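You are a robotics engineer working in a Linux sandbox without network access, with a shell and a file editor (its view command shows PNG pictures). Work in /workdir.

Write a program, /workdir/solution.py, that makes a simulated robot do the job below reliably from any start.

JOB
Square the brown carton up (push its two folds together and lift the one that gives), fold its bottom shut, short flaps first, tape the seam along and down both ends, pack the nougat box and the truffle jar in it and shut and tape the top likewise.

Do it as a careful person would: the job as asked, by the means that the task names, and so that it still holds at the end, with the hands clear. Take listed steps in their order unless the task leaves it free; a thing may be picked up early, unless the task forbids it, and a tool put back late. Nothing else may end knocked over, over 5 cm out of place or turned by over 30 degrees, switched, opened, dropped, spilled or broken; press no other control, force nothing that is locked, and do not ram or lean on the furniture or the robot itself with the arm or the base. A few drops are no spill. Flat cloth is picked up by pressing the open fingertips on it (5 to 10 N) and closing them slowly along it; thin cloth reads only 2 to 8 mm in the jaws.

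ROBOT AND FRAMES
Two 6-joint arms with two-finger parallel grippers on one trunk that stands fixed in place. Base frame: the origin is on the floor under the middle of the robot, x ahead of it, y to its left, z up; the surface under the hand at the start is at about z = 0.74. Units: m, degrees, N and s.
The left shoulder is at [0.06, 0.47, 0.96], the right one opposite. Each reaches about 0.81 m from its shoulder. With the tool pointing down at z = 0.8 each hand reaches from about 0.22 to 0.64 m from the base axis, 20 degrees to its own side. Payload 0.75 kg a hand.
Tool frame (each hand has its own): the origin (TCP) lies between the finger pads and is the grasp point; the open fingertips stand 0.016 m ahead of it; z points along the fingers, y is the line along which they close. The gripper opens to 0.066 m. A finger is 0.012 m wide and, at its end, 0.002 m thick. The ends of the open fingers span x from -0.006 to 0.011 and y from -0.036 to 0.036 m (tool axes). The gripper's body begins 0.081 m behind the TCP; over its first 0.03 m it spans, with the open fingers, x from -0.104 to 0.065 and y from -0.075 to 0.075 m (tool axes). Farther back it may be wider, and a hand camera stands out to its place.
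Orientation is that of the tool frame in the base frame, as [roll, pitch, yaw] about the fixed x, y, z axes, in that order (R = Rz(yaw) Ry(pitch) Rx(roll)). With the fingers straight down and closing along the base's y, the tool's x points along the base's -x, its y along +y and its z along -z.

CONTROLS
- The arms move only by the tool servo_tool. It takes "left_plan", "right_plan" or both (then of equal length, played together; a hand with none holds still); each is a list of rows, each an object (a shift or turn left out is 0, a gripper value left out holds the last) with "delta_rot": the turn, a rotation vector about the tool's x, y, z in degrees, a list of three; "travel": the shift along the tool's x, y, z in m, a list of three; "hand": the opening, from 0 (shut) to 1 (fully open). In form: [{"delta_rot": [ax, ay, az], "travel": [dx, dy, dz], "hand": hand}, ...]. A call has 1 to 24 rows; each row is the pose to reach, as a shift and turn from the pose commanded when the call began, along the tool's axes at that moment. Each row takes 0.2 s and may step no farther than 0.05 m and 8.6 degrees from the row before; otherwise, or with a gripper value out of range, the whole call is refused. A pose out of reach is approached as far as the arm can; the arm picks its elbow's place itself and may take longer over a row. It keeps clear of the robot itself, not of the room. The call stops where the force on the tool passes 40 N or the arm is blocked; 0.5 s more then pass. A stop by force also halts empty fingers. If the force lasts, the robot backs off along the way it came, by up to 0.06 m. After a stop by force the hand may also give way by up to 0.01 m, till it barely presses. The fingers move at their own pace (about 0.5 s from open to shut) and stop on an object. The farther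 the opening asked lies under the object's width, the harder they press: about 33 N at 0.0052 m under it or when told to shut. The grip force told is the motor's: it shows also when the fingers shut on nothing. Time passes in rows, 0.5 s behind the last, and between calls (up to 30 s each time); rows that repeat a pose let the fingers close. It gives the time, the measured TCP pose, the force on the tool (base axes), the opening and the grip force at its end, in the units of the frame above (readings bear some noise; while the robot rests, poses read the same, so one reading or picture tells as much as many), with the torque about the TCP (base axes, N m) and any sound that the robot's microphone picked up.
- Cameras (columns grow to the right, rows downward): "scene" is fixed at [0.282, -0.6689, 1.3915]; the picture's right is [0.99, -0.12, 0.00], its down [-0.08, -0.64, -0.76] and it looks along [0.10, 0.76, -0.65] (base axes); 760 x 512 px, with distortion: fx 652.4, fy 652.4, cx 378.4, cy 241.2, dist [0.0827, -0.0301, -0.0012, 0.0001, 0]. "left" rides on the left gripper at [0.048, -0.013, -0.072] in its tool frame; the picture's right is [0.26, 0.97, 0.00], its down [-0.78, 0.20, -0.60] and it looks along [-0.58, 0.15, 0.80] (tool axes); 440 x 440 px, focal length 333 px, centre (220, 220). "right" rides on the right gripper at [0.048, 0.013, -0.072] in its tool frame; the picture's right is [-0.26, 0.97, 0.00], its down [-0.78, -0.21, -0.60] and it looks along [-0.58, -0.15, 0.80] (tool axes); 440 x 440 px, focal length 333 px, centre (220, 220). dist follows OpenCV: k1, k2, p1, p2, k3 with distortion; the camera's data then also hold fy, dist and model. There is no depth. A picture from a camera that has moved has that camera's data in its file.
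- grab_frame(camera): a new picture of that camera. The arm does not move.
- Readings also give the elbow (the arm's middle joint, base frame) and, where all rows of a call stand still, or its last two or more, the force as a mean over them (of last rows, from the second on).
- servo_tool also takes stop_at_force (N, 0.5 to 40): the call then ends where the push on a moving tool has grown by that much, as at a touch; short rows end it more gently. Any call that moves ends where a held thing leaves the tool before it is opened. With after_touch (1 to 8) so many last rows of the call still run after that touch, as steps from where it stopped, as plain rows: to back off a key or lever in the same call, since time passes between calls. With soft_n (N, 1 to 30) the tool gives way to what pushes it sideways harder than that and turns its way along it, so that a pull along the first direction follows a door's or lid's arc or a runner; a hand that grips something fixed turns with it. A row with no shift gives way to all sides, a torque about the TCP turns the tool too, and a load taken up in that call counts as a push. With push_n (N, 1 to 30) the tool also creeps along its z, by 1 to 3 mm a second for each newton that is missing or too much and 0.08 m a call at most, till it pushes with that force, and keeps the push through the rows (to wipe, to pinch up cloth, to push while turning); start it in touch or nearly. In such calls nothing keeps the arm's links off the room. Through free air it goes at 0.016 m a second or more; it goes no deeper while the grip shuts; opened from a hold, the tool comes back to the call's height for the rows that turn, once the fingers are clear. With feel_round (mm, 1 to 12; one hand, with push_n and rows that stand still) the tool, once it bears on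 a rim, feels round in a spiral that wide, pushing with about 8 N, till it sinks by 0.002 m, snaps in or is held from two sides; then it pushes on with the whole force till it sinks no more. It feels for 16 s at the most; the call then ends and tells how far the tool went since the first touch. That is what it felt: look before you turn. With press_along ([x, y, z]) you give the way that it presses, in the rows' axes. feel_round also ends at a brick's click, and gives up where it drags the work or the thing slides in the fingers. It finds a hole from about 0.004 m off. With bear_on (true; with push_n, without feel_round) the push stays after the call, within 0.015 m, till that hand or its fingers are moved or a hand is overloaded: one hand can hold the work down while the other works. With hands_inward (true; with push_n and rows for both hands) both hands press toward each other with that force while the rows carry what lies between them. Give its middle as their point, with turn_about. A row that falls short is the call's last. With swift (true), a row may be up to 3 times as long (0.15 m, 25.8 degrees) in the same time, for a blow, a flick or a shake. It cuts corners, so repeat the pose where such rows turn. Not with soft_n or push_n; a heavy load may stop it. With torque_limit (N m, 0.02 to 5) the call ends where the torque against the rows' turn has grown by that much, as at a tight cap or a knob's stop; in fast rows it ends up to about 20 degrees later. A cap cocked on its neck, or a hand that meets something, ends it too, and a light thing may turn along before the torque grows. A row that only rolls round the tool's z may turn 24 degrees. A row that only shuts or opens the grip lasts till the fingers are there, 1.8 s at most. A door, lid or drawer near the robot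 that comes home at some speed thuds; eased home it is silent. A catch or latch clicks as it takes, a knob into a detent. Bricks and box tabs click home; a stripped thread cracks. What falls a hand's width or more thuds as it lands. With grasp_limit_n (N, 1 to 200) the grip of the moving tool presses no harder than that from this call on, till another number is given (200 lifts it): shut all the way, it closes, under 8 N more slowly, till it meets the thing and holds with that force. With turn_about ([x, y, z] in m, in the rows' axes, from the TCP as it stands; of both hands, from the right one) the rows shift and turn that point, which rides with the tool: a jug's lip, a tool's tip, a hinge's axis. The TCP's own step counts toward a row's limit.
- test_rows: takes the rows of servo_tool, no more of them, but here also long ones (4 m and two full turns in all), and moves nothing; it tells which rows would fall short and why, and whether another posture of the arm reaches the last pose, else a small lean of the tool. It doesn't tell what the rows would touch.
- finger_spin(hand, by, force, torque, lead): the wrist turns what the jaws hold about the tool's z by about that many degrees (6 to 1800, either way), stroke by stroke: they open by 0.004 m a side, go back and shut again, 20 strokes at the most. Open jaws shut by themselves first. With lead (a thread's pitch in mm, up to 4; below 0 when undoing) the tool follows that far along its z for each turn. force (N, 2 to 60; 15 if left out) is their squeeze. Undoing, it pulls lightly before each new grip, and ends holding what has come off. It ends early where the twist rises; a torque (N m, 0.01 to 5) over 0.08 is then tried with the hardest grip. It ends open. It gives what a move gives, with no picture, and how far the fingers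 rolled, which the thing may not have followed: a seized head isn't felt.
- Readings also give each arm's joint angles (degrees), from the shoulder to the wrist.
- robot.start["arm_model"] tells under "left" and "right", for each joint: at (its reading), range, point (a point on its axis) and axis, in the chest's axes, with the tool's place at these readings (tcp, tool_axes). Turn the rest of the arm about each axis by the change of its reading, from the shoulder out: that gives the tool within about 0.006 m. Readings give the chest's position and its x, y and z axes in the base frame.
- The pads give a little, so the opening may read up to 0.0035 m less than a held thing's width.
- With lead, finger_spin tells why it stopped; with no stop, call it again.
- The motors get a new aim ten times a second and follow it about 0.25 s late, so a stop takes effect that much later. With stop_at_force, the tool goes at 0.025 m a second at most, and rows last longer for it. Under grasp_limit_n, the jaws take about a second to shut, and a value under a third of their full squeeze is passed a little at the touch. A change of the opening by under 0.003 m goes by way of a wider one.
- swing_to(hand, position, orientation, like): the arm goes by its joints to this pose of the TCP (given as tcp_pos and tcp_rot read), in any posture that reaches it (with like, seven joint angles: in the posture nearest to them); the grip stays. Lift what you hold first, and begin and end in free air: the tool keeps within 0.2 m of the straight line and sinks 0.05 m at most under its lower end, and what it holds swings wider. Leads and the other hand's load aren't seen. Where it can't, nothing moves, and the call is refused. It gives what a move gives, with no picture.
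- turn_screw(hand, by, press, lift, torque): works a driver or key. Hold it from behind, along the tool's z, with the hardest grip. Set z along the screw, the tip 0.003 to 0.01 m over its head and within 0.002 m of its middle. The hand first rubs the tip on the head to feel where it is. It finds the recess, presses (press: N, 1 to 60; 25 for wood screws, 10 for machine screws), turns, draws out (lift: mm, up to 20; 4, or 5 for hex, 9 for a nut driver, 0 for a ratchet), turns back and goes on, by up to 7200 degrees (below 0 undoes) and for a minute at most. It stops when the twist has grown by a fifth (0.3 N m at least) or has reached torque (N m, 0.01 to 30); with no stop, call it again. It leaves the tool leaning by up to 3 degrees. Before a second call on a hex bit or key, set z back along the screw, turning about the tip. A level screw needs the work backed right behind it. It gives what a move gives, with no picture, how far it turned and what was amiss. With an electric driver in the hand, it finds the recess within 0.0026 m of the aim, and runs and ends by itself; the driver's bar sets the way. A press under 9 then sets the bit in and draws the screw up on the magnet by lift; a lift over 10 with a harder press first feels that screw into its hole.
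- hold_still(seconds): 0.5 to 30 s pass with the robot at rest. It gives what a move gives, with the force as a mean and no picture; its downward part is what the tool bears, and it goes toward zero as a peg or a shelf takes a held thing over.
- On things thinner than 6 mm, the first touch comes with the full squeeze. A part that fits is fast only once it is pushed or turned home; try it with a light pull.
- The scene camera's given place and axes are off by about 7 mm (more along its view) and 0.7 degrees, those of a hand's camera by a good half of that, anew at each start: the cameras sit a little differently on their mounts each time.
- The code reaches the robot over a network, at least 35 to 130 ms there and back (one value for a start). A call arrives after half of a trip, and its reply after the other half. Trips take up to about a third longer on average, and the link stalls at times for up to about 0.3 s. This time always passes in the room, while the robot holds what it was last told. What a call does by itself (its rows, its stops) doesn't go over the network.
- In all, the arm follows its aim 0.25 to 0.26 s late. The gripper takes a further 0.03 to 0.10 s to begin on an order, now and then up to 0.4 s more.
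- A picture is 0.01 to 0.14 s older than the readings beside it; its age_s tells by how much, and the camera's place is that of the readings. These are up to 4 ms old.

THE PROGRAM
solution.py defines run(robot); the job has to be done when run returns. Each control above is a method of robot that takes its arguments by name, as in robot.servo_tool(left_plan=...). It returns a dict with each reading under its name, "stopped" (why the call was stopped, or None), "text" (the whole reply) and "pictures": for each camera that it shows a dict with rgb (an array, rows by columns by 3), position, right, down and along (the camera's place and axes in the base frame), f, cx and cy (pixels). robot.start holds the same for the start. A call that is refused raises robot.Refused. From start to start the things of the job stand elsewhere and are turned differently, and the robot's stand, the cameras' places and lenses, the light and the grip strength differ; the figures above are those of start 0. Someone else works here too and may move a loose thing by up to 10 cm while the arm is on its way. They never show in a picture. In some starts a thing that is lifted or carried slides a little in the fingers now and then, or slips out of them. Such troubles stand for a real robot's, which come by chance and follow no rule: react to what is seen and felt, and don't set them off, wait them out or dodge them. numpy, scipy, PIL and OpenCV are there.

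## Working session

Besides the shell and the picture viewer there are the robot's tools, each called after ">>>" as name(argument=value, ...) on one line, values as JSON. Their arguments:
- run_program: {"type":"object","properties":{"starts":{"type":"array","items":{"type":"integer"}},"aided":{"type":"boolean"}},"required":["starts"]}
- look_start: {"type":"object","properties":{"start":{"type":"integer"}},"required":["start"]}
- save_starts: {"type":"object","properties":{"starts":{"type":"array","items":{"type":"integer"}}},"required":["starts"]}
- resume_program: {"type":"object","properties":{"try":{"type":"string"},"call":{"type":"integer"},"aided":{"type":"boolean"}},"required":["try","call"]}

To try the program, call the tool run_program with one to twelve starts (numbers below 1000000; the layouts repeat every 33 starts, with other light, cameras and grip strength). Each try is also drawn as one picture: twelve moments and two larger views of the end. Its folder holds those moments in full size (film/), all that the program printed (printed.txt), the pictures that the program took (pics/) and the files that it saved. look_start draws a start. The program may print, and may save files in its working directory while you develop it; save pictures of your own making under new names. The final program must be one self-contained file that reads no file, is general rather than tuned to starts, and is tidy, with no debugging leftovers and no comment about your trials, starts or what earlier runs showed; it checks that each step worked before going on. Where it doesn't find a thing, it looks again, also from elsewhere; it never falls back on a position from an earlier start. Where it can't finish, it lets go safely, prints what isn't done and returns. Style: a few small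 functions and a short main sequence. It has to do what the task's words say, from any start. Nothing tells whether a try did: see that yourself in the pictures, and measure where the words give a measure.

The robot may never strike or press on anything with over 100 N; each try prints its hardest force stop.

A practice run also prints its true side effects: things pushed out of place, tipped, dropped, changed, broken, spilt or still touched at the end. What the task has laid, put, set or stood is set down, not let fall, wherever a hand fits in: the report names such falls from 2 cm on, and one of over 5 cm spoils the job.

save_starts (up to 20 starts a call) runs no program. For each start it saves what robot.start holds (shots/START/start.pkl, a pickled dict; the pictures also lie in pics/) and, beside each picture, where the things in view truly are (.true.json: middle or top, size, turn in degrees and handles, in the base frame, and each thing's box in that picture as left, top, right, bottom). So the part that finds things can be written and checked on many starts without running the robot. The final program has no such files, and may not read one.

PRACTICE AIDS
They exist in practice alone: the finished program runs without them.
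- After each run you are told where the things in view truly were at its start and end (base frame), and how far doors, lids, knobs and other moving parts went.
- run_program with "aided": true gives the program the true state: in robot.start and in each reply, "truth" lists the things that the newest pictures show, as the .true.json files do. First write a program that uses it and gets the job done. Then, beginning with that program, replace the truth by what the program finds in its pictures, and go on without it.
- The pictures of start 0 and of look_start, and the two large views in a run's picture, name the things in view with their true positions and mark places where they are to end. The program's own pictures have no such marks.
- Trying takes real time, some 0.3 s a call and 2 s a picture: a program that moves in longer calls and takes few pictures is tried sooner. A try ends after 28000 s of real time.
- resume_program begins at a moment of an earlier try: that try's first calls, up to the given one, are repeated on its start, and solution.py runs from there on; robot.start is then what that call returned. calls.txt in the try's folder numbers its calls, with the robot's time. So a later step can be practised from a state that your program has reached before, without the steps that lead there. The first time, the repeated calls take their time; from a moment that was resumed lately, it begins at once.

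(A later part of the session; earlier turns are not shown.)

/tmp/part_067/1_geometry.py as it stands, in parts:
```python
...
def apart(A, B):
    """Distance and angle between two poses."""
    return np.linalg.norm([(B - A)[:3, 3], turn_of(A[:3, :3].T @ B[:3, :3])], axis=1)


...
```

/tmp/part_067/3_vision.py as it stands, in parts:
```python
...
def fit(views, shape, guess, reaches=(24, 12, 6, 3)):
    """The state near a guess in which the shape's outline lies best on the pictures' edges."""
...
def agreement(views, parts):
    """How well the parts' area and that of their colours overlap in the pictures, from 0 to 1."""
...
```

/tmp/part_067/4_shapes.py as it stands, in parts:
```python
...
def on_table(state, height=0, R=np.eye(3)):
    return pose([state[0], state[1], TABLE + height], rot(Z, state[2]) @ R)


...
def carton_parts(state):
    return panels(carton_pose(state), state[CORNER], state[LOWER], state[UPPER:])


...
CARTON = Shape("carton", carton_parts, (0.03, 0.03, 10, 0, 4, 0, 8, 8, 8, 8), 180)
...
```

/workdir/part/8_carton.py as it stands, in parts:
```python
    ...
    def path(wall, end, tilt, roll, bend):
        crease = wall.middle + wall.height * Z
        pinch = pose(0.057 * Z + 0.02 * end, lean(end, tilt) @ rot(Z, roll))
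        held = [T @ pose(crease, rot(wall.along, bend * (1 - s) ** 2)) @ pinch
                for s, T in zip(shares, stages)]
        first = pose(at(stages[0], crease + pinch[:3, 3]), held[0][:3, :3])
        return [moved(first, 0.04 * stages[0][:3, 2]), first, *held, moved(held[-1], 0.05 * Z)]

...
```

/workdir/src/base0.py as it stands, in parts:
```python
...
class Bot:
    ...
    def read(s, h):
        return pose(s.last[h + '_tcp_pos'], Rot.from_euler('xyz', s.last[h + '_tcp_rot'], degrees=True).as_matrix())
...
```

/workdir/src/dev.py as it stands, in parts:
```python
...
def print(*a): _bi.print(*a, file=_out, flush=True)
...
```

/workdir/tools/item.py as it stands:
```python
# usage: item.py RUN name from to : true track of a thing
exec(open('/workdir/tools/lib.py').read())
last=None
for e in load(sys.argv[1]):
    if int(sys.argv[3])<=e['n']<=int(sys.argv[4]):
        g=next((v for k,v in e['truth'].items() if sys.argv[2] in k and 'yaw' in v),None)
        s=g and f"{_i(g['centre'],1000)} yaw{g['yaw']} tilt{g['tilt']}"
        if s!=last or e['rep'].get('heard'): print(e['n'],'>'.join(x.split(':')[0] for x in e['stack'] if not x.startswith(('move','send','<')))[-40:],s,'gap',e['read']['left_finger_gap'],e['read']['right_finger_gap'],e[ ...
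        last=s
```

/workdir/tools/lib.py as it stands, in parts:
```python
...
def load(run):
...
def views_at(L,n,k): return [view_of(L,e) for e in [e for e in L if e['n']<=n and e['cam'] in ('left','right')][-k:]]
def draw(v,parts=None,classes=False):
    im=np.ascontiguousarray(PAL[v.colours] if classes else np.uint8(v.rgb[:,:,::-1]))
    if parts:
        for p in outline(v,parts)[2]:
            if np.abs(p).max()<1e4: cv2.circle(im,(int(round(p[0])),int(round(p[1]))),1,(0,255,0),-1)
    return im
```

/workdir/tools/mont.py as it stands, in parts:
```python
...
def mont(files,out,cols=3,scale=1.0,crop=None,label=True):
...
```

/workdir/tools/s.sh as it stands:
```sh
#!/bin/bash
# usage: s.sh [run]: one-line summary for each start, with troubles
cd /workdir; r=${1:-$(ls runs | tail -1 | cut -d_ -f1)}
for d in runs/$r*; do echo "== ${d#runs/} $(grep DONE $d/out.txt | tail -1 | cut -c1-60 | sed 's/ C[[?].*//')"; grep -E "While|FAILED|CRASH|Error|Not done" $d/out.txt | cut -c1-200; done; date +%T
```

>>> run_program(starts=[28,29,30,31,32,38,49,58,47,57,55,33], aided=true)

```text
start 28: the program ran to its end; ended at 1579 s after 713 calls; force stops 0; side effects: none; picture: runs/069_start28/film.png
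truly, at the start (base frame, m): brown carton middle [0.405, 0.07, 0.742], turned -90.0 degrees; nougat box middle [0.414, 0.23, 0.757], turned 32.0 degrees; brown carton inside top [0.36, 0.07, 0.813], turned -90.0 degrees; truffle jar middle [0.406, -0.21, 0.776], turned 97.0 degrees; brown carton back bottom flap middle [0.319, -0.07, 0.751], turned to 0.0 degrees (shut 90.0, open 0.0); brown carton right bottom flap middle [0.323, -0.1, 0.744], turned to -0.0 degrees (shut 90.0, open 0.0); brown carton back wall middle [0.405, -0.07, 0.751], turned to 178.0 degrees (shut 90.0, open 0.0); brown carton right wall middle [0.405, -0.1, 0.744], turned to 2.0 degrees (shut 90.0, open 0.0); brown carton left wall middle [0.405, 0.1, 0.748], turned to 2.0 degrees (shut 90.0, open 0.0); brown carton left bottom flap middle [0.323, 0.1, 0.748], turned to 0.0 degrees (shut 90.0, open 0.0); brown carton front bottom flap middle [0.319, 0.07, 0.742], turned to 0.0 degrees (shut 90.0, open 0.0); brown carton left top flap middle [0.487, 0.1, 0.748], turned to 0.0 degrees (shut 90.0, open 0.0); brown carton back top flap middle [0.491, -0.07, 0.751], turned to 0.0 degrees (shut 90.0, open 0.0); brown carton right top flap middle [0.487, -0.1, 0.744], turned to -0.0 degrees (shut 90.0, open 0.0); brown carton front top flap middle [0.491, 0.07, 0.742], turned to 0.0 degrees (shut 90.0, open 0.0); red tape gun middle [0.439, -0.366, 0.769], turned 10.0 degrees
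truly, at the end (base frame, m): brown carton middle [0.345, -0.094, 0.792], turned 158.0 degrees; red tape gun middle [0.441, -0.37, 0.769], turned 9.0 degrees; brown carton front top flap middle [0.358, -0.06, 0.843], turned to 90.3 degrees (shut 90.0, open 0.0)
truly, parts that move: brown carton back bottom flap turns from 90 (shut) to 0 (open) degrees: 0 at the start, -13 to 90.4 on the way, 90 at the end; brown carton right bottom flap turns from 90 (shut) to 0 (open) degrees: -0 at the start, -0 to 138.8 on the way, 89.7 at the end; brown carton back wall turns from 90 (shut) to 0 (open) degrees: 178 at the start, 45 to 178 on the way, 90.5 at the end; brown carton right wall turns from 90 (shut) to 0 (open) degrees: 2 at the start, 2 to 135 on the way, 89.5 at the end; brown carton left wall turns from 90 (shut) to 0 (open) degrees: 2 at the start, 2 to 135 on the way, 89.5 at the end; brown carton left bottom flap turns from 90 (shut) to 0 (open) degrees: 0 at the start, 0 to 138.3 on the way, 89.7 at the end; brown carton front bottom flap turns from 90 (shut) to 0 (open) degrees: 0 at the start, -1.5 to 90.4 on the way, 90 at the end; brown carton left top flap turns from 90 (shut) to 0 (open) degrees: 0 at the start, 0 to 140.6 on the way, 90 at the end

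start 29: the program ran to its end; ended at 1596 s after 713 calls; force stops 0; side effects: none; picture: runs/069_start29/film.png
truly, at the start (base frame, m): nougat box middle [0.362, 0.368, 0.757], turned -83.0 degrees; brown carton inside top [0.291, 0.17, 0.813], turned -108.0 degrees; truffle jar middle [0.341, -0.164, 0.776], turned 86.0 degrees; brown carton back top flap middle [0.371, -0.004, 0.751], turned to 0.0 degrees (shut 90.0, open 0.0); brown carton back wall middle [0.289, 0.023, 0.751], turned to 178.0 degrees (shut 90.0, open 0.0); brown carton back bottom flap middle [0.207, 0.05, 0.751], turned to 0.0 degrees (shut 90.0, open 0.0); brown carton front top flap middle [0.415, 0.128, 0.742], turned to 0.0 degrees (shut 90.0, open 0.0); brown carton left top flap middle [0.421, 0.158, 0.748], turned to 0.0 degrees (shut 90.0, open 0.0); brown carton left wall middle [0.343, 0.184, 0.748], turned to 2.0 degrees (shut 90.0, open 0.0); brown carton front bottom flap middle [0.252, 0.183, 0.742], turned to 0.0 degrees (shut 90.0, open 0.0); brown carton left bottom flap middle [0.265, 0.21, 0.748], turned to 0.0 degrees (shut 90.0, open 0.0); leaflet middle [0.629, 0.105, 0.873], turned -92.0 degrees; red tape gun middle [0.486, -0.329, 0.769], turned -10.0 degrees; white wine bottle middle [0.787, 0.47, 0.89], turned -99.0 degrees
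truly, at the end (base frame, m): brown carton middle [0.323, -0.089, 0.792], turned 156.0 degrees; red tape gun middle [0.488, -0.332, 0.769], turned -12.0 degrees
truly, parts that move: brown carton back top flap turns from 90 (shut) to 0 (open) degrees: 0 at the start, -106.5 to 90.4 on the way, 90.3 at the end; brown carton back wall turns from 90 (shut) to 0 (open) degrees: 178 at the start, 45 to 178 on the way, 90.2 at the end; brown carton back bottom flap turns from 90 (shut) to 0 (open) degrees: 0 at the start, -11.4 to 90.4 on the way, 90 at the end; brown carton front top flap turns from 90 (shut) to 0 (open) degrees: 0 at the start, -111.6 to 90.4 on the way, 90.3 at the end; brown carton left top flap turns from 90 (shut) to 0 (open) degrees: 0 at the start, 0 to 140.8 on the way, 90 at the end; brown carton left wall turns from 90 (shut) to 0 (open) degrees: 2 at the start, 2 to 135 on the way, 89.8 at the end; brown carton front bottom flap turns from 90 (shut) to 0 (open) degrees: 0 at the start, -1.5 to 90.4 on the way, 90 at the end; brown carton left bottom flap turns from 90 (shut) to 0 (open) degrees: 0 at the start, 0 to 138.4 on the way, 89.7 at the end

start 30: the program ran to its end; ended at 1610 s after 711 calls; force stops 0; side effects: none; picture: runs/069_start30/film.png
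truly, at the start (base frame, m): brown carton middle [0.404, 0.012, 0.742], turned -103.0 degrees; nougat box middle [0.54, 0.197, 0.757], turned -167.0 degrees; brown carton inside top [0.361, 0.022, 0.813], turned -103.0 degrees; truffle jar middle [0.409, -0.283, 0.776], turned 174.0 degrees; brown carton left bottom flap middle [0.331, 0.06, 0.748], turned to 0.0 degrees (shut 90.0, open 0.0); brown carton front bottom flap middle [0.32, 0.031, 0.742], turned to 0.0 degrees (shut 90.0, open 0.0); brown carton left wall middle [0.411, 0.041, 0.748], turned to 2.0 degrees (shut 90.0, open 0.0); brown carton left top flap middle [0.491, 0.023, 0.748], turned to 0.0 degrees (shut 90.0, open 0.0); brown carton front top flap middle [0.488, -0.007, 0.742], turned to 0.0 degrees (shut 90.0, open 0.0); brown carton back bottom flap middle [0.289, -0.105, 0.751], turned to 0.0 degrees (shut 90.0, open 0.0); brown carton back wall middle [0.373, -0.124, 0.751], turned to 178.0 degrees (shut 90.0, open 0.0); brown carton right bottom flap middle [0.286, -0.135, 0.744], turned to -0.0 degrees (shut 90.0, open 0.0); brown carton right wall middle [0.366, -0.154, 0.744], turned to 2.0 degrees (shut 90.0, open 0.0); brown carton back top flap middle [0.457, -0.144, 0.751], turned to 0.0 degrees (shut 90.0, open 0.0)
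truly, at the end (base frame, m): brown carton middle [0.351, -0.09, 0.792], turned 158.0 degrees; red tape gun middle [0.507, -0.456, 0.769], turned 19.0 degrees; brown carton front top flap middle [0.364, -0.057, 0.843], turned to 90.3 degrees (shut 90.0, open 0.0)
truly, parts that move: brown carton left bottom flap turns from 90 (shut) to 0 (open) degrees: 0 at the start, 0 to 138.6 on the way, 89.7 at the end; brown carton front bottom flap turns from 90 (shut) to 0 (open) degrees: 0 at the start, -1.5 to 90.4 on the way, 90 at the end; brown carton left wall turns from 90 (shut) to 0 (open) degrees: 2 at the start, 2 to 135 on the way, 89.6 at the end; brown carton left top flap turns from 90 (shut) to 0 (open) degrees: 0 at the start, 0 to 141.1 on the way, 90 at the end; brown carton front top flap turns from 90 (shut) to 0 (open) degrees: 0 at the start, -112.6 to 90.4 on the way, 90.3 at the end; brown carton back bottom flap turns from 90 (shut) to 0 (open) degrees: 0 at the start, -11.4 to 90.4 on the way, 90 at the end; brown carton back wall turns from 90 (shut) to 0 (open) degrees: 178 at the start, 45 to 178 on the way, 90.4 at the end; brown carton right bottom flap turns from 90 (shut) to 0 (open) degrees: -0 at the start, -0 to 138.7 on the way, 89.7 at the end

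start 31: the program ran to its end; ended at 624 s after 303 calls; force stops 0; side effects: none; picture: runs/069_start31/film.png
truly, at the start (base frame, m): brown carton middle [0.297, 0.007, 0.742], turned 7.0 degrees; nougat box middle [0.333, 0.308, 0.757], turned -80.0 degrees; brown carton inside top [0.302, -0.038, 0.813], turned 7.0 degrees; truffle jar middle [0.346, -0.15, 0.776], turned -83.0 degrees; brown carton back bottom flap middle [0.445, -0.063, 0.751], turned to 0.0 degrees (shut 90.0, open 0.0); brown carton front bottom flap middle [0.307, -0.079, 0.742], turned to 0.0 degrees (shut 90.0, open 0.0); brown carton left bottom flap middle [0.276, -0.079, 0.748], turned to 0.0 degrees (shut 90.0, open 0.0); brown carton back top flap middle [0.426, 0.108, 0.751], turned to 0.0 degrees (shut 90.0, open 0.0); brown carton right bottom flap middle [0.475, -0.056, 0.744], turned to -0.0 degrees (shut 90.0, open 0.0); red tape gun middle [0.489, -0.337, 0.769], turned 24.0 degrees; brown carton front top flap middle [0.287, 0.093, 0.742], turned to 0.0 degrees (shut 90.0, open 0.0); brown carton left top flap middle [0.257, 0.085, 0.748], turned to 0.0 degrees (shut 90.0, open 0.0); brown carton back wall middle [0.436, 0.023, 0.751], turned to 178.0 degrees (shut 90.0, open 0.0); brown carton left wall middle [0.267, 0.003, 0.748], turned to 2.0 degrees (shut 90.0, open 0.0); leaflet middle [0.683, 0.137, 0.873], turned -76.0 degrees
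truly, at the end (base frame, m): brown carton middle [0.397, 0.008, 0.742], turned -89.0 degrees; nougat box middle [0.339, 0.392, 0.757], turned 179.0 degrees; truffle jar middle [0.335, -0.544, 0.776], turned 107.0 degrees; red tape gun middle [0.523, -0.449, 0.769], turned -20.0 degrees; brown carton left bottom flap middle [0.312, 0.107, 0.814], turned to 0.0 degrees (shut 90.0, open 0.0); brown carton left wall middle [0.394, 0.108, 0.814], turned to 88.6 degrees (shut 90.0, open 0.0); brown carton right bottom flap middle [0.316, -0.097, 0.813], turned to -0.0 degrees (shut 90.0, open 0.0); brown carton right wall middle [0.399, -0.095, 0.814], turned to 88.6 degrees (shut 90.0, open 0.0)
truly, parts that move: brown carton back bottom flap turns from 90 (shut) to 0 (open) degrees: 0 at the start, 0 to 0.6 on the way, 0.4 at the end; brown carton front bottom flap turns from 90 (shut) to 0 (open) degrees: 0 at the start, 0 to 0.3 on the way, 0.3 at the end; brown carton left bottom flap turns from 90 (shut) to 0 (open) degrees: 0 at the start, 0 to 0 on the way, 0 at the end; brown carton back top flap turns from 90 (shut) to 0 (open) degrees: 0 at the start, 0 to 1.1 on the way, 0.5 at the end; brown carton right bottom flap turns from 90 (shut) to 0 (open) degrees: -0 at the start, -0.1 to -0 on the way, -0 at the end; brown carton front top flap turns from 90 (shut) to 0 (open) degrees: 0 at the start, 0 to 0.1 on the way, 0.1 at the end; brown carton left top flap turns from 90 (shut) to 0 (open) degrees: 0 at the start, 0 to 0 on the way, 0 at the end; brown carton back wall turns from 90 (shut) to 0 (open) degrees: 178 at the start, 45 to 178 on the way, 91.4 at the end

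start 32: the program ran to its end; ended at 1639 s after 713 calls; force stops 0; side effects: none; picture: runs/069_start32/film.png
truly, at the start (base frame, m): brown carton middle [0.405, 0.07, 0.742], turned -90.0 degrees; nougat box middle [0.415, 0.232, 0.757], turned 177.0 degrees; brown carton inside top [0.36, 0.07, 0.813], turned -90.0 degrees; truffle jar middle [0.386, -0.215, 0.776], turned -9.0 degrees; brown carton back bottom flap middle [0.319, -0.07, 0.751], turned to 0.0 degrees (shut 90.0, open 0.0); brown carton back wall middle [0.405, -0.07, 0.751], turned to 178.0 degrees (shut 90.0, open 0.0); brown carton left wall middle [0.405, 0.1, 0.748], turned to 2.0 degrees (shut 90.0, open 0.0); brown carton left bottom flap middle [0.323, 0.1, 0.748], turned to 0.0 degrees (shut 90.0, open 0.0); brown carton front bottom flap middle [0.319, 0.07, 0.742], turned to 0.0 degrees (shut 90.0, open 0.0); brown carton left top flap middle [0.487, 0.1, 0.748], turned to 0.0 degrees (shut 90.0, open 0.0); brown carton back top flap middle [0.491, -0.07, 0.751], turned to 0.0 degrees (shut 90.0, open 0.0); brown carton front top flap middle [0.491, 0.07, 0.742], turned to 0.0 degrees (shut 90.0, open 0.0); red tape gun middle [0.439, -0.366, 0.769], turned 10.0 degrees
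truly, at the end (base frame, m): brown carton middle [0.335, -0.096, 0.792], turned 158.0 degrees; red tape gun middle [0.44, -0.365, 0.769], turned 10.0 degrees; brown carton front top flap middle [0.349, -0.063, 0.843], turned to 90.3 degrees (shut 90.0, open 0.0)
truly, parts that move: brown carton back bottom flap turns from 90 (shut) to 0 (open) degrees: 0 at the start, -12.6 to 90.4 on the way, 90 at the end; brown carton back wall turns from 90 (shut) to 0 (open) degrees: 178 at the start, 45 to 178 on the way, 90.5 at the end; brown carton left wall turns from 90 (shut) to 0 (open) degrees: 2 at the start, 2 to 135 on the way, 89.5 at the end; brown carton left bottom flap turns from 90 (shut) to 0 (open) degrees: 0 at the start, 0 to 139 on the way, 89.7 at the end; brown carton front bottom flap turns from 90 (shut) to 0 (open) degrees: 0 at the start, -0.3 to 90.4 on the way, 90 at the end; brown carton left top flap turns from 90 (shut) to 0 (open) degrees: 0 at the start, 0 to 140.9 on the way, 90 at the end; brown carton back top flap turns from 90 (shut) to 0 (open) degrees: 0 at the start, -106.1 to 90.4 on the way, 90.3 at the end; brown carton front top flap turns from 90 (shut) to 0 (open) degrees: 0 at the start, -110.4 to 90.4 on the way, 90.3 at the end

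start 38: the program ran to its end; ended at 1562 s after 713 calls; force stops 0; side effects: none; picture: runs/069_start38/film.png
truly, at the start (base frame, m): brown carton middle [0.366, 0.045, 0.742], turned -56.0 degrees; nougat box middle [0.52, 0.377, 0.757], turned -58.0 degrees; brown carton inside top [0.329, 0.021, 0.813], turned -56.0 degrees; truffle jar middle [0.31, -0.167, 0.776], turned -112.0 degrees; brown carton back bottom flap middle [0.372, -0.119, 0.751], turned to 0.0 degrees (shut 90.0, open 0.0); brown carton back wall middle [0.444, -0.071, 0.751], turned to 178.0 degrees (shut 90.0, open 0.0); brown carton front bottom flap middle [0.294, -0.003, 0.742], turned to 0.0 degrees (shut 90.0, open 0.0); brown carton left bottom flap middle [0.28, 0.025, 0.748], turned to 0.0 degrees (shut 90.0, open 0.0); brown carton left wall middle [0.349, 0.07, 0.748], turned to 2.0 degrees (shut 90.0, open 0.0); brown carton back top flap middle [0.515, -0.023, 0.751], turned to 0.0 degrees (shut 90.0, open 0.0); brown carton front top flap middle [0.437, 0.093, 0.742], turned to 0.0 degrees (shut 90.0, open 0.0); brown carton left top flap middle [0.417, 0.116, 0.748], turned to 0.0 degrees (shut 90.0, open 0.0); red tape gun middle [0.51, -0.329, 0.769], turned 21.0 degrees
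truly, at the end (base frame, m): brown carton middle [0.35, -0.096, 0.792], turned 158.0 degrees; red tape gun middle [0.509, -0.328, 0.769], turned 21.0 degrees
truly, parts that move: brown carton back bottom flap turns from 90 (shut) to 0 (open) degrees: 0 at the start, -11.6 to 90.4 on the way, 90 at the end; brown carton back wall turns from 90 (shut) to 0 (open) degrees: 178 at the start, 45 to 178 on the way, 90.5 at the end; brown carton front bottom flap turns from 90 (shut) to 0 (open) degrees: 0 at the start, -1.2 to 90.4 on the way, 90 at the end; brown carton left bottom flap turns from 90 (shut) to 0 (open) degrees: 0 at the start, 0 to 138.6 on the way, 89.7 at the end; brown carton left wall turns from 90 (shut) to 0 (open) degrees: 2 at the start, 2 to 135 on the way, 89.5 at the end; brown carton back top flap turns from 90 (shut) to 0 (open) degrees: 0 at the start, -108.3 to 90.4 on the way, 90.3 at the end; brown carton front top flap turns from 90 (shut) to 0 (open) degrees: 0 at the start, -111.3 to 90.4 on the way, 90.3 at the end; brown carton left top flap turns from 90 (shut) to 0 (open) degrees: 0 at the start, 0 to 141 on the way, 90 at the end

start 49: the program ran to its end; ended at 1576 s after 714 calls; force stops 0; side effects: none; picture: runs/069_start49/film.png
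truly, at the start (base frame, m): brown carton middle [0.434, 0.159, 0.742], turned -95.0 degrees; nougat box middle [0.471, 0.322, 0.757], turned 14.0 degrees; brown carton inside top [0.389, 0.163, 0.813], turned -95.0 degrees; truffle jar middle [0.392, -0.125, 0.776], turned -143.0 degrees; brown carton back bottom flap middle [0.337, 0.027, 0.751], turned to 0.0 degrees (shut 90.0, open 0.0); brown carton back wall middle [0.423, 0.02, 0.751], turned to 178.0 degrees (shut 90.0, open 0.0); brown carton back top flap middle [0.509, 0.013, 0.751], turned to 0.0 degrees (shut 90.0, open 0.0); brown carton front bottom flap middle [0.348, 0.166, 0.742], turned to 0.0 degrees (shut 90.0, open 0.0); brown carton left bottom flap middle [0.354, 0.196, 0.748], turned to 0.0 degrees (shut 90.0, open 0.0); brown carton left wall middle [0.436, 0.189, 0.748], turned to 2.0 degrees (shut 90.0, open 0.0); brown carton front top flap middle [0.52, 0.152, 0.742], turned to 0.0 degrees (shut 90.0, open 0.0); brown carton left top flap middle [0.518, 0.183, 0.748], turned to 0.0 degrees (shut 90.0, open 0.0); red tape gun middle [0.463, -0.297, 0.769], turned 23.0 degrees
truly, at the end (base frame, m): brown carton middle [0.348, -0.091, 0.792], turned 158.0 degrees; truffle jar middle [0.386, 0.006, 0.779], turned -111.0 degrees; red tape gun middle [0.464, -0.3, 0.769], turned 22.0 degrees
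truly, parts that move: brown carton back bottom flap turns from 90 (shut) to 0 (open) degrees: 0 at the start, -11.6 to 90.4 on the way, 90 at the end; brown carton back wall turns from 90 (shut) to 0 (open) degrees: 178 at the start, 45 to 178 on the way, 90.3 at the end; brown carton back top flap turns from 90 (shut) to 0 (open) degrees: 0 at the start, -109.1 to 90.4 on the way, 90.3 at the end; brown carton front bottom flap turns from 90 (shut) to 0 (open) degrees: 0 at the start, -1.5 to 90.4 on the way, 90 at the end; brown carton left bottom flap turns from 90 (shut) to 0 (open) degrees: 0 at the start, 0 to 138.6 on the way, 89.7 at the end; brown carton left wall turns from 90 (shut) to 0 (open) degrees: 2 at the start, 2 to 135 on the way, 89.7 at the end; brown carton front top flap turns from 90 (shut) to 0 (open) degrees: 0 at the start, -111 to 90.4 on the way, 90.3 at the end; brown carton left top flap turns from 90 (shut) to 0 (open) degrees: 0 at the start, 0 to 140.9 on the way, 90 at the end

start 58: the program ran to its end; ended at 1597 s after 719 calls; force stops 0; side effects: none; picture: runs/069_start58/film.png
truly, at the start (base frame, m): brown carton middle [0.403, 0.065, 0.742], turned -78.0 degrees; nougat box middle [0.511, 0.275, 0.757], turned 19.0 degrees; brown carton inside top [0.36, 0.055, 0.813], turned -78.0 degrees; truffle jar middle [0.482, -0.21, 0.776], turned -63.0 degrees; brown carton left wall middle [0.397, 0.094, 0.748], turned to 2.0 degrees (shut 90.0, open 0.0); brown carton left top flap middle [0.477, 0.112, 0.748], turned to 0.0 degrees (shut 90.0, open 0.0); brown carton back bottom flap middle [0.349, -0.09, 0.751], turned to 0.0 degrees (shut 90.0, open 0.0); brown carton left bottom flap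 middle [0.316, 0.077, 0.748], turned to 0.0 degrees (shut 90.0, open 0.0); brown carton right bottom flap middle [0.359, -0.119, 0.744], turned to -0.0 degrees (shut 90.0, open 0.0); brown carton front top flap middle [0.488, 0.084, 0.742], turned to 0.0 degrees (shut 90.0, open 0.0); brown carton front bottom flap middle [0.319, 0.047, 0.742], turned to 0.0 degrees (shut 90.0, open 0.0); brown carton back wall middle [0.433, -0.072, 0.751], turned to 178.0 degrees (shut 90.0, open 0.0); brown carton right wall middle [0.44, -0.101, 0.744], turned to 2.0 degrees (shut 90.0, open 0.0); brown carton back top flap middle [0.518, -0.053, 0.751], turned to 0.0 degrees (shut 90.0, open 0.0); brown carton right top flap middle [0.52, -0.083, 0.744], turned to -0.0 degrees (shut 90.0, open 0.0)
truly, at the end (base frame, m): brown carton middle [0.35, -0.091, 0.792], turned 157.0 degrees; red tape gun middle [0.492, -0.369, 0.769], turned 2.0 degrees
truly, parts that move: brown carton left wall turns from 90 (shut) to 0 (open) degrees: 2 at the start, 2 to 135 on the way, 89.7 at the end; brown carton left top flap turns from 90 (shut) to 0 (open) degrees: 0 at the start, 0 to 141.1 on the way, 90 at the end; brown carton back bottom flap turns from 90 (shut) to 0 (open) degrees: 0 at the start, -11.4 to 90.4 on the way, 90 at the end; brown carton left bottom flap turns from 90 (shut) to 0 (open) degrees: 0 at the start, 0 to 138.5 on the way, 89.7 at the end; brown carton right bottom flap turns from 90 (shut) to 0 (open) degrees: -0 at the start, -0 to 138.7 on the way, 89.7 at the end; brown carton front top flap turns from 90 (shut) to 0 (open) degrees: 0 at the start, -111.2 to 90.4 on the way, 90.3 at the end; brown carton front bottom flap turns from 90 (shut) to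 0 (open) degrees: 0 at the start, -0.4 to 90.4 on the way, 90 at the end; brown carton back wall turns from 90 (shut) to 0 (open) degrees: 178 at the start, 45 to 178 on the way, 90.3 at the end

start 47: the program ran to its end; ended at 1752 s after 805 calls; force stops 0; side effects: order gun is still touched; picture: runs/069_start47/film.png
truly, at the start (base frame, m): brown carton middle [0.455, 0.02, 0.742], turned -90.0 degrees; nougat box middle [0.456, 0.289, 0.757], turned 119.0 degrees; brown carton inside top [0.41, 0.02, 0.813], turned -90.0 degrees; truffle jar middle [0.421, -0.276, 0.776], turned -121.0 degrees; brown carton left bottom flap middle [0.373, 0.05, 0.748], turned to 0.0 degrees (shut 90.0, open 0.0); brown carton front bottom flap middle [0.369, 0.02, 0.742], turned to 0.0 degrees (shut 90.0, open 0.0); brown carton left wall middle [0.455, 0.05, 0.748], turned to 2.0 degrees (shut 90.0, open 0.0); brown carton back bottom flap middle [0.369, -0.12, 0.751], turned to 0.0 degrees (shut 90.0, open 0.0); brown carton left top flap middle [0.537, 0.05, 0.748], turned to 0.0 degrees (shut 90.0, open 0.0); brown carton back wall middle [0.455, -0.12, 0.751], turned to 178.0 degrees (shut 90.0, open 0.0); brown carton front top flap middle [0.541, 0.02, 0.742], turned to 0.0 degrees (shut 90.0, open 0.0); brown carton back top flap middle [0.541, -0.12, 0.751], turned to 0.0 degrees (shut 90.0, open 0.0)
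truly, at the end (base frame, m): brown carton middle [0.356, -0.094, 0.792], turned 159.0 degrees; red tape gun middle [0.475, -0.533, 1.041], turned -27.0 degrees
truly, parts that move: brown carton left bottom flap turns from 90 (shut) to 0 (open) degrees: 0 at the start, 0 to 138.8 on the way, 89.7 at the end; brown carton front bottom flap turns from 90 (shut) to 0 (open) degrees: 0 at the start, -0.3 to 90.4 on the way, 90 at the end; brown carton left wall turns from 90 (shut) to 0 (open) degrees: 2 at the start, 2 to 135 on the way, 89.7 at the end; brown carton back bottom flap turns from 90 (shut) to 0 (open) degrees: 0 at the start, -12.5 to 90.4 on the way, 90 at the end; brown carton left top flap turns from 90 (shut) to 0 (open) degrees: 0 at the start, 0 to 141.5 on the way, 90 at the end; brown carton back wall turns from 90 (shut) to 0 (open) degrees: 178 at the start, 45 to 178 on the way, 90.3 at the end; brown carton front top flap turns from 90 (shut) to 0 (open) degrees: 0 at the start, -110.7 to 90.4 on the way, 90.3 at the end; brown carton back top flap turns from 90 (shut) to 0 (open) degrees: 0 at the start, -108.1 to 90.4 on the way, 90.3 at the end

start 57: the program ran to its end; ended at 1615 s after 727 calls; force stops 0; side effects: none; picture: runs/069_start57/film.png
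truly, at the start (base frame, m): brown carton middle [0.361, 0.145, 0.742], turned -13.0 degrees; nougat box middle [0.394, 0.418, 0.757], turned -79.0 degrees; brown carton inside top [0.352, 0.102, 0.813], turned -13.0 degrees; truffle jar middle [0.371, -0.068, 0.776], turned -92.0 degrees; brown carton left bottom flap middle [0.314, 0.071, 0.748], turned to 0.0 degrees (shut 90.0, open 0.0); brown carton front bottom flap middle [0.343, 0.061, 0.742], turned to 0.0 degrees (shut 90.0, open 0.0); brown carton back bottom flap middle [0.479, 0.031, 0.751], turned to 0.0 degrees (shut 90.0, open 0.0); brown carton left wall middle [0.332, 0.152, 0.748], turned to 2.0 degrees (shut 90.0, open 0.0); brown carton back wall middle [0.498, 0.115, 0.751], turned to 178.0 degrees (shut 90.0, open 0.0); brown carton left top flap middle [0.35, 0.232, 0.748], turned to 0.0 degrees (shut 90.0, open 0.0); brown carton front top flap middle [0.38, 0.23, 0.742], turned to 0.0 degrees (shut 90.0, open 0.0); brown carton back top flap middle [0.517, 0.199, 0.751], turned to 0.0 degrees (shut 90.0, open 0.0); red tape gun middle [0.514, -0.241, 0.769], turned 20.0 degrees
truly, at the end (base frame, m): brown carton middle [0.353, -0.091, 0.792], turned 158.0 degrees; red tape gun middle [0.517, -0.243, 0.769], turned 19.0 degrees; brown carton front top flap middle [0.366, -0.058, 0.843], turned to 90.3 degrees (shut 90.0, open 0.0)
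truly, parts that move: brown carton left bottom flap turns from 90 (shut) to 0 (open) degrees: 0 at the start, 0 to 138.6 on the way, 89.7 at the end; brown carton front bottom flap turns from 90 (shut) to 0 (open) degrees: 0 at the start, -0.3 to 90.4 on the way, 90 at the end; brown carton back bottom flap turns from 90 (shut) to 0 (open) degrees: 0 at the start, -12.2 to 90.4 on the way, 90 at the end; brown carton left wall turns from 90 (shut) to 0 (open) degrees: 2 at the start, 2 to 135 on the way, 89.8 at the end; brown carton back wall turns from 90 (shut) to 0 (open) degrees: 178 at the start, 45 to 178 on the way, 90.2 at the end; brown carton left top flap turns from 90 (shut) to 0 (open) degrees: 0 at the start, 0 to 140.6 on the way, 90 at the end; brown carton front top flap turns from 90 (shut) to 0 (open) degrees: 0 at the start, -112.1 to 90.4 on the way, 90.3 at the end; brown carton back top flap turns from 90 (shut) to 0 (open) degrees: 0 at the start, -107.1 to 90.4 on the way, 90.3 at the end

start 55: the program ran to its end; ended at 1570 s after 713 calls; force stops 0; side effects: none; picture: runs/069_start55/film.png
truly, at the start (base frame, m): brown carton middle [0.445, 0.116, 0.742], turned -71.0 degrees; nougat box middle [0.411, 0.352, 0.757], turned -63.0 degrees; brown carton inside top [0.403, 0.102, 0.813], turned -71.0 degrees; truffle jar middle [0.352, -0.163, 0.776], turned -125.0 degrees; brown carton back bottom flap middle [0.408, -0.044, 0.751], turned to 0.0 degrees (shut 90.0, open 0.0); brown carton left wall middle [0.436, 0.144, 0.748], turned to 2.0 degrees (shut 90.0, open 0.0); brown carton back wall middle [0.49, -0.017, 0.751], turned to 178.0 degrees (shut 90.0, open 0.0); brown carton left bottom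 flap middle [0.358, 0.118, 0.748], turned to 0.0 degrees (shut 90.0, open 0.0); brown carton front bottom flap middle [0.364, 0.088, 0.742], turned to 0.0 degrees (shut 90.0, open 0.0); brown carton left top flap middle [0.514, 0.171, 0.748], turned to 0.0 degrees (shut 90.0, open 0.0); brown carton front top flap middle [0.527, 0.143, 0.742], turned to 0.0 degrees (shut 90.0, open 0.0); red tape gun middle [0.423, -0.293, 0.769], turned 4.0 degrees; brown carton back top flap middle [0.572, 0.011, 0.751], turned to 0.0 degrees (shut 90.0, open 0.0)
truly, at the end (base frame, m): brown carton middle [0.346, -0.093, 0.792], turned 158.0 degrees; red tape gun middle [0.421, -0.293, 0.769], turned 3.0 degrees; brown carton front top flap middle [0.36, -0.06, 0.843], turned to 90.3 degrees (shut 90.0, open 0.0)
truly, parts that move: brown carton back bottom flap turns from 90 (shut) to 0 (open) degrees: 0 at the start, -11.9 to 90.4 on the way, 90 at the end; brown carton left wall turns from 90 (shut) to 0 (open) degrees: 2 at the start, 2 to 135 on the way, 89.7 at the end; brown carton back wall turns from 90 (shut) to 0 (open) degrees: 178 at the start, 45 to 178 on the way, 90.3 at the end; brown carton left bottom flap turns from 90 (shut) to 0 (open) degrees: 0 at the start, 0 to 138.2 on the way, 89.7 at the end; brown carton front bottom flap turns from 90 (shut) to 0 (open) degrees: 0 at the start, -1.5 to 90.4 on the way, 90 at the end; brown carton left top flap turns from 90 (shut) to 0 (open) degrees: 0 at the start, 0 to 140.7 on the way, 90 at the end; brown carton front top flap turns from 90 (shut) to 0 (open) degrees: 0 at the start, -111.8 to 90.4 on the way, 90.3 at the end; brown carton back top flap turns from 90 (shut) to 0 (open) degrees: 0 at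 the start, -109 to 90.4 on the way, 90.3 at the end

start 33: the program ran to its end; ended at 1667 s after 746 calls; force stops 0; side effects: none; picture: runs/069_start33/film.png
truly, at the start (base frame, m): nougat box middle [0.363, 0.304, 0.757], turned 71.0 degrees; brown carton inside top [0.306, 0.043, 0.813], turned -84.0 degrees; truffle jar middle [0.445, -0.289, 0.776], turned -171.0 degrees; brown carton back wall middle [0.365, -0.091, 0.751], turned to 178.0 degrees (shut 90.0, open 0.0); brown carton back bottom flap middle [0.279, -0.101, 0.751], turned to 0.0 degrees (shut 90.0, open 0.0); brown carton right wall middle [0.368, -0.122, 0.744], turned to 2.0 degrees (shut 90.0, open 0.0); brown carton right bottom flap middle [0.286, -0.13, 0.744], turned to -0.0 degrees (shut 90.0, open 0.0); brown carton back top flap middle [0.451, -0.082, 0.751], turned to 0.0 degrees (shut 90.0, open 0.0); brown carton right top flap middle [0.45, -0.113, 0.744], turned to -0.0 degrees (shut 90.0, open 0.0); brown carton front bottom flap middle [0.264, 0.039, 0.742], turned to 0.0 degrees (shut 90.0, open 0.0); brown carton left wall middle [0.347, 0.078, 0.748], turned to 2.0 degrees (shut 90.0, open 0.0); brown carton left bottom flap middle [0.265, 0.069, 0.748], turned to 0.0 degrees (shut 90.0, open 0.0); brown carton front top flap middle [0.436, 0.057, 0.742], turned to 0.0 degrees (shut 90.0, open 0.0); brown carton left top flap middle [0.429, 0.086, 0.748], turned to 0.0 degrees (shut 90.0, open 0.0); leaflet middle [0.649, 0.078, 0.873], turned -79.0 degrees
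truly, at the end (base frame, m): brown carton middle [0.324, -0.095, 0.792], turned 157.0 degrees; red tape gun middle [0.439, -0.457, 0.769], turned -8.0 degrees; brown carton front top flap middle [0.338, -0.062, 0.843], turned to 90.2 degrees (shut 90.0, open 0.0)
truly, parts that move: brown carton back wall turns from 90 (shut) to 0 (open) degrees: 178 at the start, 45 to 178 on the way, 90.2 at the end; brown carton back bottom flap turns from 90 (shut) to 0 (open) degrees: 0 at the start, -11.1 to 90.4 on the way, 90 at the end; brown carton right wall turns from 90 (shut) to 0 (open) degrees: 2 at the start, 2 to 135 on the way, 89.8 at the end; brown carton right bottom flap turns from 90 (shut) to 0 (open) degrees: -0 at the start, -0 to 138.5 on the way, 89.7 at the end; brown carton back top flap turns from 90 (shut) to 0 (open) degrees: 0 at the start, -104.9 to 90.4 on the way, 90.3 at the end; brown carton right top flap turns from 90 (shut) to 0 (open) degrees: -0 at the start, -0 to 138.3 on the way, 90 at the end; brown carton front bottom flap turns from 90 (shut) to 0 (open) degrees: 0 at the start, -1.2 to 90.4 on the way, 90 at the end; brown carton left wall turns from 90 (shut) to 0 (open) degrees: 2 at the start, 2 to 135 on the way, 89.8 at the end
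```

```bash
cd /workdir && tools/s.sh
```

```text
== 069_start28 DONE 18 putting the tape gun back call=712 t=1579
== 069_start29 DONE 18 putting the tape gun back call=712 t=1596
== 069_start30 DONE 18 putting the tape gun back call=710 t=1610
== 069_start31 DONE 5 squaring the carton call=248 t=510
While standing it up: the carton is no longer where it was.
While standing it up: the carton is no longer where it was.
While standing it up: the carton is no longer where it was.
FAILED standing it up
== 069_start32 DONE 18 putting the tape gun back call=712 t=1639
== 069_start33 DONE 18 putting the tape gun back call=745 t=1667
While packing the truffle jar: the truffle jar is no longer where it was.
== 069_start38 DONE 18 putting the tape gun back call=712 t=1561
== 069_start47 DONE 16 folding the long top flaps call=640 t=1381
While packing the nougat box: the nougat box slipped out of the fingers.
While taping the top: the tape gun slipped out of the fingers.
While taping the top: a move fell short.
While backing off: a move fell short.
While backing off: a move fell short.
While backing off: a move fell short.
FAILED taping the top
== 069_start49 DONE 18 putting the tape gun back call=713 t=1576
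== 069_start55 DONE 18 putting the tape gun back call=712 t=1570
== 069_start57 DONE 18 putting the tape gun back call=726 t=1615
== 069_start58 DONE 18 putting the tape gun back call=718 t=1597
22:30:07
```

```bash
cd /workdir && cat > tools/gl.py <<'E'
# glance statistics
exec(open('/workdir/tools/lib.py').read())
S={};ims=[]
for d in sorted(glob.glob(f'/workdir/runs/{sys.argv[1]}*')):
    run=os.path.basename(d);L=load(run)
    for i,e in enumerate(L):
        if e['kind']=='grab_frame' and any(s.startswith('glance') for s in e['stack']) and L[i+1]['kind']!='grab_frame':
            vs=views_at(L,e['n'],1+(L[i-1]['kind']=='grab_frame'));b=e['things']['carton'];now=fit(vs,CARTON._replace(spread=(.03,.03,10,*[0]*7)),b);a=agreement(vs,carton_parts(now));dd=apart(on_table(b),on_table(now))
            S.setdefault(e['stack'][1].split(':')[0]+str(int(b[5])),[]).append(f"{dd[0]*1000:.0f}/{dd[1]:.0f}/{a*100:.0f}")
            if len(sys.argv)>2 and e['stack'][1].startswith(sys.argv[2]): ims.append(draw(vs[0],carton_parts(now)))
for k,v in S.items(): print(k,' '.join(v))
if ims: mont(ims[:8],'/workdir/view/a.jpg',4,.8)
E
OMP_NUM_THREADS=1 python3 tools/gl.py 069 stand_up; sed -n '/DONE 16/,$p' runs/069_start47/out.txt | cut -c1-170; python3 tools/item.py 069_start47 "red tape gun" 650 805 | cut -c1-150
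```

```text
stand_up0 6/1/99 5/0/98 6/0/96 14/2/98 14/2/98 14/2/98 4/1/99 4/1/97 4/0/99 1/1/98 1/1/99 1/2/99 0/1/99 4/1/98
fold_short_flaps0 1/0/97 1/0/95 1/0/96 1/0/96 1/0/96 1/1/95 1/1/96 1/0/97 1/0/96 0/0/95 1/0/96
turn_for_taping0 4/0/93 3/0/92 2/1/93 2/1/93 2/1/92 1/0/91 1/0/92 1/1/91 1/0/93 4/1/94 4/1/92
fold_long_flaps0 1/0/96 1/0/96 1/0/96 3/0/95 0/0/96 2/1/95 2/0/96 1/0/97 1/0/97 0/0/95 1/1/96
tape0 3/0/88 3/0/89 1/0/88 1/0/88 2/0/90 2/0/93 1/0/89 1/0/94 2/1/88 1/0/89 3/0/89
turn_over0 1/0/99 1/0/99 1/1/99 1/0/99 1/0/99 1/2/98 1/0/97 2/0/98 3/1/98 1/0/99 1/0/98
spread_flaps90 1/0/99 3/0/97 1/0/98 2/0/98 2/0/97 2/0/99 1/0/99 1/0/97 1/0/99 1/0/98 1/0/98
fold_short_flaps90 1/1/97 1/0/99 1/0/99 2/0/98 1/0/98 1/0/98 1/0/99 1/0/98 1/0/98 1/0/97 0/0/98
fold_long_flaps90 0/0/98 1/1/95 1/0/97 3/1/97 1/1/96 2/0/96 1/0/98 1/0/97 1/0/98 0/0/96 1/0/97
tape90 3/0/86 2/0/86 2/0/86 2/0/86 2/0/83 2/0/88 1/0/85 5/0/98 1/0/97 1/1/86 3/0/94 3/0/88
DONE 16 folding the long top flaps call=640 t=1381 C[381 -27 792] h159 up180 a90 B[90 90 ? 90] T[43 86 44 86]
#646 carton [377 -29] [-21 0 90 90 44 78 45 83] s=0.99 (1s) | C[381 -27 792] h159 up180 a90 B[90 90 ? 90] T[43 86 44 86]
#646 carton [377 -29] [-21 0 89 90 44 78 45 83] s=0.99 (1s) | C[381 -27 792] h159 up180 a90 B[90 90 ? 90] T[43 86 44 86]
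#650 tape gun [628 -572] [-21] s=0.95 (0s) | err [-9 -1] yaw -21.0 tilt 0 z 0.769
#655 tape gun [627 -574] [-22] s=0.97 (0s) | err [-9 -2] yaw -21.0 tilt 0 z 0.769
#660 GRIP right [-190 34 0] [0 33 0] 0.97
#677 GRIP left [-192 34 0] [0 34 0] 0.89
While taping the top: the tape gun slipped out of the fingers.
#711 carton [376 -28] [-21 0 90 90 86 90 84 90] s=0.99 (1s) | C[381 -27 792] h159 up180 a90 B[90 90 ? 90] T[90 90 90 90]
#711 carton [376 -28] [-21 0 90 90 85 90 84 90] s=0.99 (1s) | C[381 -27 792] h159 up180 a90 B[90 90 ? 90] T[90 90 90 90]
#715 tape gun [486 -539] [-130] s=0.69 (1s) | err [48 40] yaw -3.0 tilt 0 z 0.769
#718 tape gun [635 -381] [103] s=0.65 (2s) | err [48 -29] yaw -3.0 tilt 0 z 0.769
#721 tape gun [484 -530] [-134] s=0.73 (1s) | err [51 39] yaw -3.0 tilt 0 z 0.769
#725 tape gun [700 -563] [-3] s=0.97 (1s) | err [-9 -3] yaw -3.0 tilt 0 z 0.769
#730 tape gun [702 -562] [-3] s=0.97 (0s) | err [-6 -1] yaw -3.0 tilt 0 z 0.769
#735 GRIP right [-204 34 -1] [0 51 0] 0.92
#752 GRIP left [-206 34 -1] [0 55 0] 0.90
#772 GRIP right [-208 34 0] [0 54 0] 0.93
While taping the top: a move fell short.
While backing off: a move fell short.
While backing off: a move fell short.
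While backing off: a move fell short.
FAILED taping the top
END 805 C?
650 works>tape>take_gun>watch>find>look [522 -471 769] yaw-21.0 tilt0 gap 0.0659 0.0659 
658 works>tape>take_gun>lift [523 -471 957] yaw-21.0 tilt0 gap 0.0659 0.0216 
659 >draw_tape>grip_seen>grip_seen>look>wait [523 -471 958] yaw-21.0 tilt0 gap 0.0659 0.0216 
661 works>tape>draw_tape>travel [532 -322 963] yaw-47.0 tilt59 gap 0.0659 0.0216 
662 works>tape>draw_tape>travel [519 -185 1017] yaw-1.0 tilt92 gap 0.0659 0.0216 
663 works>tape>draw_tape>hold_shut>grip [519 -185 1017] yaw0.0 tilt92 gap 0.0659 0.0216 
664 >tape>draw_tape>hold_shut>come_to>travel [520 -184 1017] yaw0.0 tilt92 gap 0.0659 0.0216 
665 >tape>draw_tape>hold_shut>come_to>travel [520 -184 1018] yaw1.0 tilt92 gap 0.0659 0.0216 
675 works>tape>draw_tape>roll [540 -85 1017] yaw-1.0 tilt92 gap 0.0353 0.0216 
676 >draw_tape>grip_seen>grip_seen>look>wait [541 -85 1018] yaw-2.0 tilt92 gap 0.0353 0.0216 
678 works>tape>draw_tape>roll [554 -93 965] yaw158.0 tilt90 gap 0.0353 0.022 rip
679 works>tape>draw_tape>roll [435 -47 1006] yaw-20.0 tilt90 gap 0.0353 0.0216 rip, rip
680 works>tape>draw_tape>roll [409 -37 1006] yaw-20.0 tilt90 gap 0.0353 0.0216 rip
681 works>tape>draw_tape>hold_aside [408 -37 1006] yaw-20.0 tilt90 gap 0.0353 0.0216 
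683 works>tape>draw_tape>hold_aside>travel [406 -37 1007] yaw-19.0 tilt91 gap 0.0659 0.0216 
685 works>tape>draw_tape>hold_aside [405 -37 1007] yaw-19.0 tilt91 gap 0.0659 0.0216 
686 works>tape>draw_tape>roll [251 23 990] yaw-20.0 tilt90 gap 0.0659 0.0216 rip, rip, rip
687 works>tape>draw_tape>roll [202 42 920] yaw-20.0 tilt91 gap 0.0659 0.022 rip, rip, snap, rip
688 works>tape>draw_tape>roll [212 39 940] yaw-19.0 tilt91 gap 0.0659 0.0223 snap
689 works>tape>draw_tape>roll [221 35 1014] yaw-19.0 tilt91 gap 0.0659 0.0223 
690 works>tape>draw_tape [222 34 1016] yaw-19.0 tilt91 gap 0.0659 0.0223 
691 works>tape>travel [222 35 1018] yaw-19.0 tilt91 gap 0.0659 0.0223 
692 works>tape>travel [222 35 1019] yaw-19.0 tilt91 gap 0.0659 0.0223 
693 works>tape>lay_gun_down>travel [556 -309 1117] yaw-41.0 tilt45 gap 0.0659 0.022 
694 works>tape>lay_gun_down>travel [569 -502 769] yaw-3.0 tilt0 gap 0.0659 0.0 thud
707 works>tape>watch>travel None gap 0.0659 0.0119 
712 works>tape>take_gun>watch>travel [569 -502 769] yaw-3.0 tilt0 gap 0.0659 0.0659 
732 works>tape>take_gun>close_on>grip [571 -499 769] yaw-4.0 tilt0 gap 0.0659 0.0216 
733 works>tape>take_gun>lift [584 -499 941] yaw-2.0 tilt19 gap 0.0659 0.0216 
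736 works>tape>draw_tape>travel [541 -314 959] yaw80.0 tilt65 gap 0.0659 0.0216 
737 works>tape>draw_tape>travel [518 -183 1017] yaw33.0 tilt96 gap 0.0659 0.0216 
738 works>tape>draw_tape>hold_shut>grip [518 -182 1017] yaw32.0 tilt96 gap 0.0659 0.0216 
739 >tape>draw_tape>hold_shut>come_to>travel [519 -182 1018] yaw33.0 tilt96 gap 0.0659 0.0216 
745 works>tape>draw_tape>hold_shut [519 -182 1017] yaw33.0 tilt96 gap 0.05 0.0216 
747 works>tape>draw_tape>hold_shut [519 -181 1017] yaw33.0 tilt96 gap 0.0371 0.0216 
748 works>tape>draw_tape>hold_shut [519 -181 1018] yaw33.0 tilt96 gap 0.0353 0.0216 
750 works>tape>draw_tape>roll [539 -84 1018] yaw25.0 tilt96 gap 0.0353 0.0216 
751 >draw_tape>grip_seen>grip_seen>look>wait [540 -84 1018] yaw25.0 tilt96 gap 0.0353 0.0216 
753 works>tape>draw_tape>roll [549 -103 964] yaw120.0 tilt96 gap 0.0353 0.022 rip, rip
754 works>tape>draw_tape>roll [442 -50 1006] yaw-19.0 tilt90 gap 0.0353 0.0216 rip, rip
755 works>tape>draw_tape>roll [408 -35 1006] yaw-19.0 tilt90 gap 0.0353 0.0216 rip
758 works>tape>draw_tape>hold_aside>travel [408 -36 1007] yaw-19.0 tilt90 gap 0.0659 0.0216 
759 works>tape>draw_tape>hold_aside>travel [407 -36 1007] yaw-19.0 tilt90 gap 0.0659 0.0216 
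760 works>tape>draw_tape>hold_aside [407 -36 1007] yaw-19.0 tilt91 gap 0.0659 0.0216 
761 works>tape>draw_tape>roll [258 21 992] yaw-20.0 tilt90 gap 0.0659 0.0216 rip, rip, rip, rip
762 works>tape>draw_tape>roll [196 45 923] yaw-21.0 tilt90 gap 0.0659 0.022 rip, rip
763 works>tape>draw_tape>roll [208 40 944] yaw-20.0 tilt90 gap 0.0659 0.022 snap
764 works>tape>draw_tape>roll [218 37 1017] yaw-19.0 tilt90 gap 0.0659 0.022 
765 works>tape>draw_tape [219 37 1018] yaw-19.0 tilt90 gap 0.0659 0.022 
766 works>tape>travel [219 37 1021] yaw-19.0 tilt91 gap 0.0659 0.022 
768 works>tape>lay_gun_down>travel [385 -35 1060] yaw86.0 tilt93 gap 0.0659 0.0216 
769 works>tape>lay_gun_down>travel [567 -243 1018] yaw47.0 tilt44 gap 0.0659 0.0216 
770 works>tape>lay_gun_down>travel [584 -502 906] yaw-3.0 tilt22 gap 0.0659 0.0216 
771 y_gun_down>grip_seen>grip_seen>look>wait [583 -502 905] yaw-3.0 tilt22 gap 0.0659 0.0216 
773 works>tape>lay_gun_down [589 -504 819] yaw-3.0 tilt21 gap 0.0659 0.0216 
774 works>tape>lay_gun_down [567 -505 788] yaw-3.0 tilt8 gap 0.0659 0.0216 
775 works>tape>lay_gun_down>relax [566 -505 787] yaw-3.0 tilt8 gap 0.0659 0.0216 
781 works>back_off [546 -510 848] yaw-3.0 tilt9 gap 0.0659 0.0216 
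782 works>back_off>travel [545 -510 848] yaw-3.0 tilt9 gap 0.0659 0.0216 
783 works>back_off>lay_gun_down>travel [547 -563 943] yaw-49.0 tilt94 gap 0.0659 0.0216 
784 works>back_off>lay_gun_down>travel [539 -544 944] yaw-23.0 tilt110 gap 0.0659 0.0216 
786 works>back_off>lay_gun_down>travel>relax [539 -544 944] yaw-23.0 tilt109 gap 0.0659 0.0216 
787 works>back_off>relax [538 -544 943] yaw-23.0 tilt109 gap 0.0659 0.0216 
788 works>back_off>relax [538 -544 942] yaw-23.0 tilt109 gap 0.0659 0.0216 
789 works>back_off>grip [537 -544 942] yaw-23.0 tilt109 gap 0.0659 0.0216 
790 works>back_off [537 -544 942] yaw-24.0 tilt109 gap 0.0659 0.0216 
791 works>back_off [506 -538 991] yaw-25.0 tilt108 gap 0.0659 0.0216 
792 works>back_off>travel [506 -538 992] yaw-25.0 tilt108 gap 0.0659 0.0216 
794 works>back_off>lay_gun_down>travel>relax [507 -538 993] yaw-26.0 tilt108 gap 0.0659 0.0216 
795 works>back_off>lay_gun_down>travel>relax [506 -538 993] yaw-25.0 tilt108 gap 0.0659 0.0216 
796 works>back_off>relax [506 -538 992] yaw-25.0 tilt108 gap 0.0659 0.0216 
797 works>back_off>relax [505 -538 991] yaw-26.0 tilt108 gap 0.0659 0.0216 
799 works>back_off [505 -538 990] yaw-26.0 tilt108 gap 0.0659 0.0216 
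800 works>back_off [476 -533 1041] yaw-27.0 tilt107 gap 0.0659 0.0216 
802 works>back_off>lay_gun_down>travel [477 -533 1042] yaw-27.0 tilt107 gap 0.0659 0.0216 
804 works>back_off>lay_gun_down>travel>relax [475 -533 1041] yaw-27.0 tilt107 gap 0.0659 0.0216 
```

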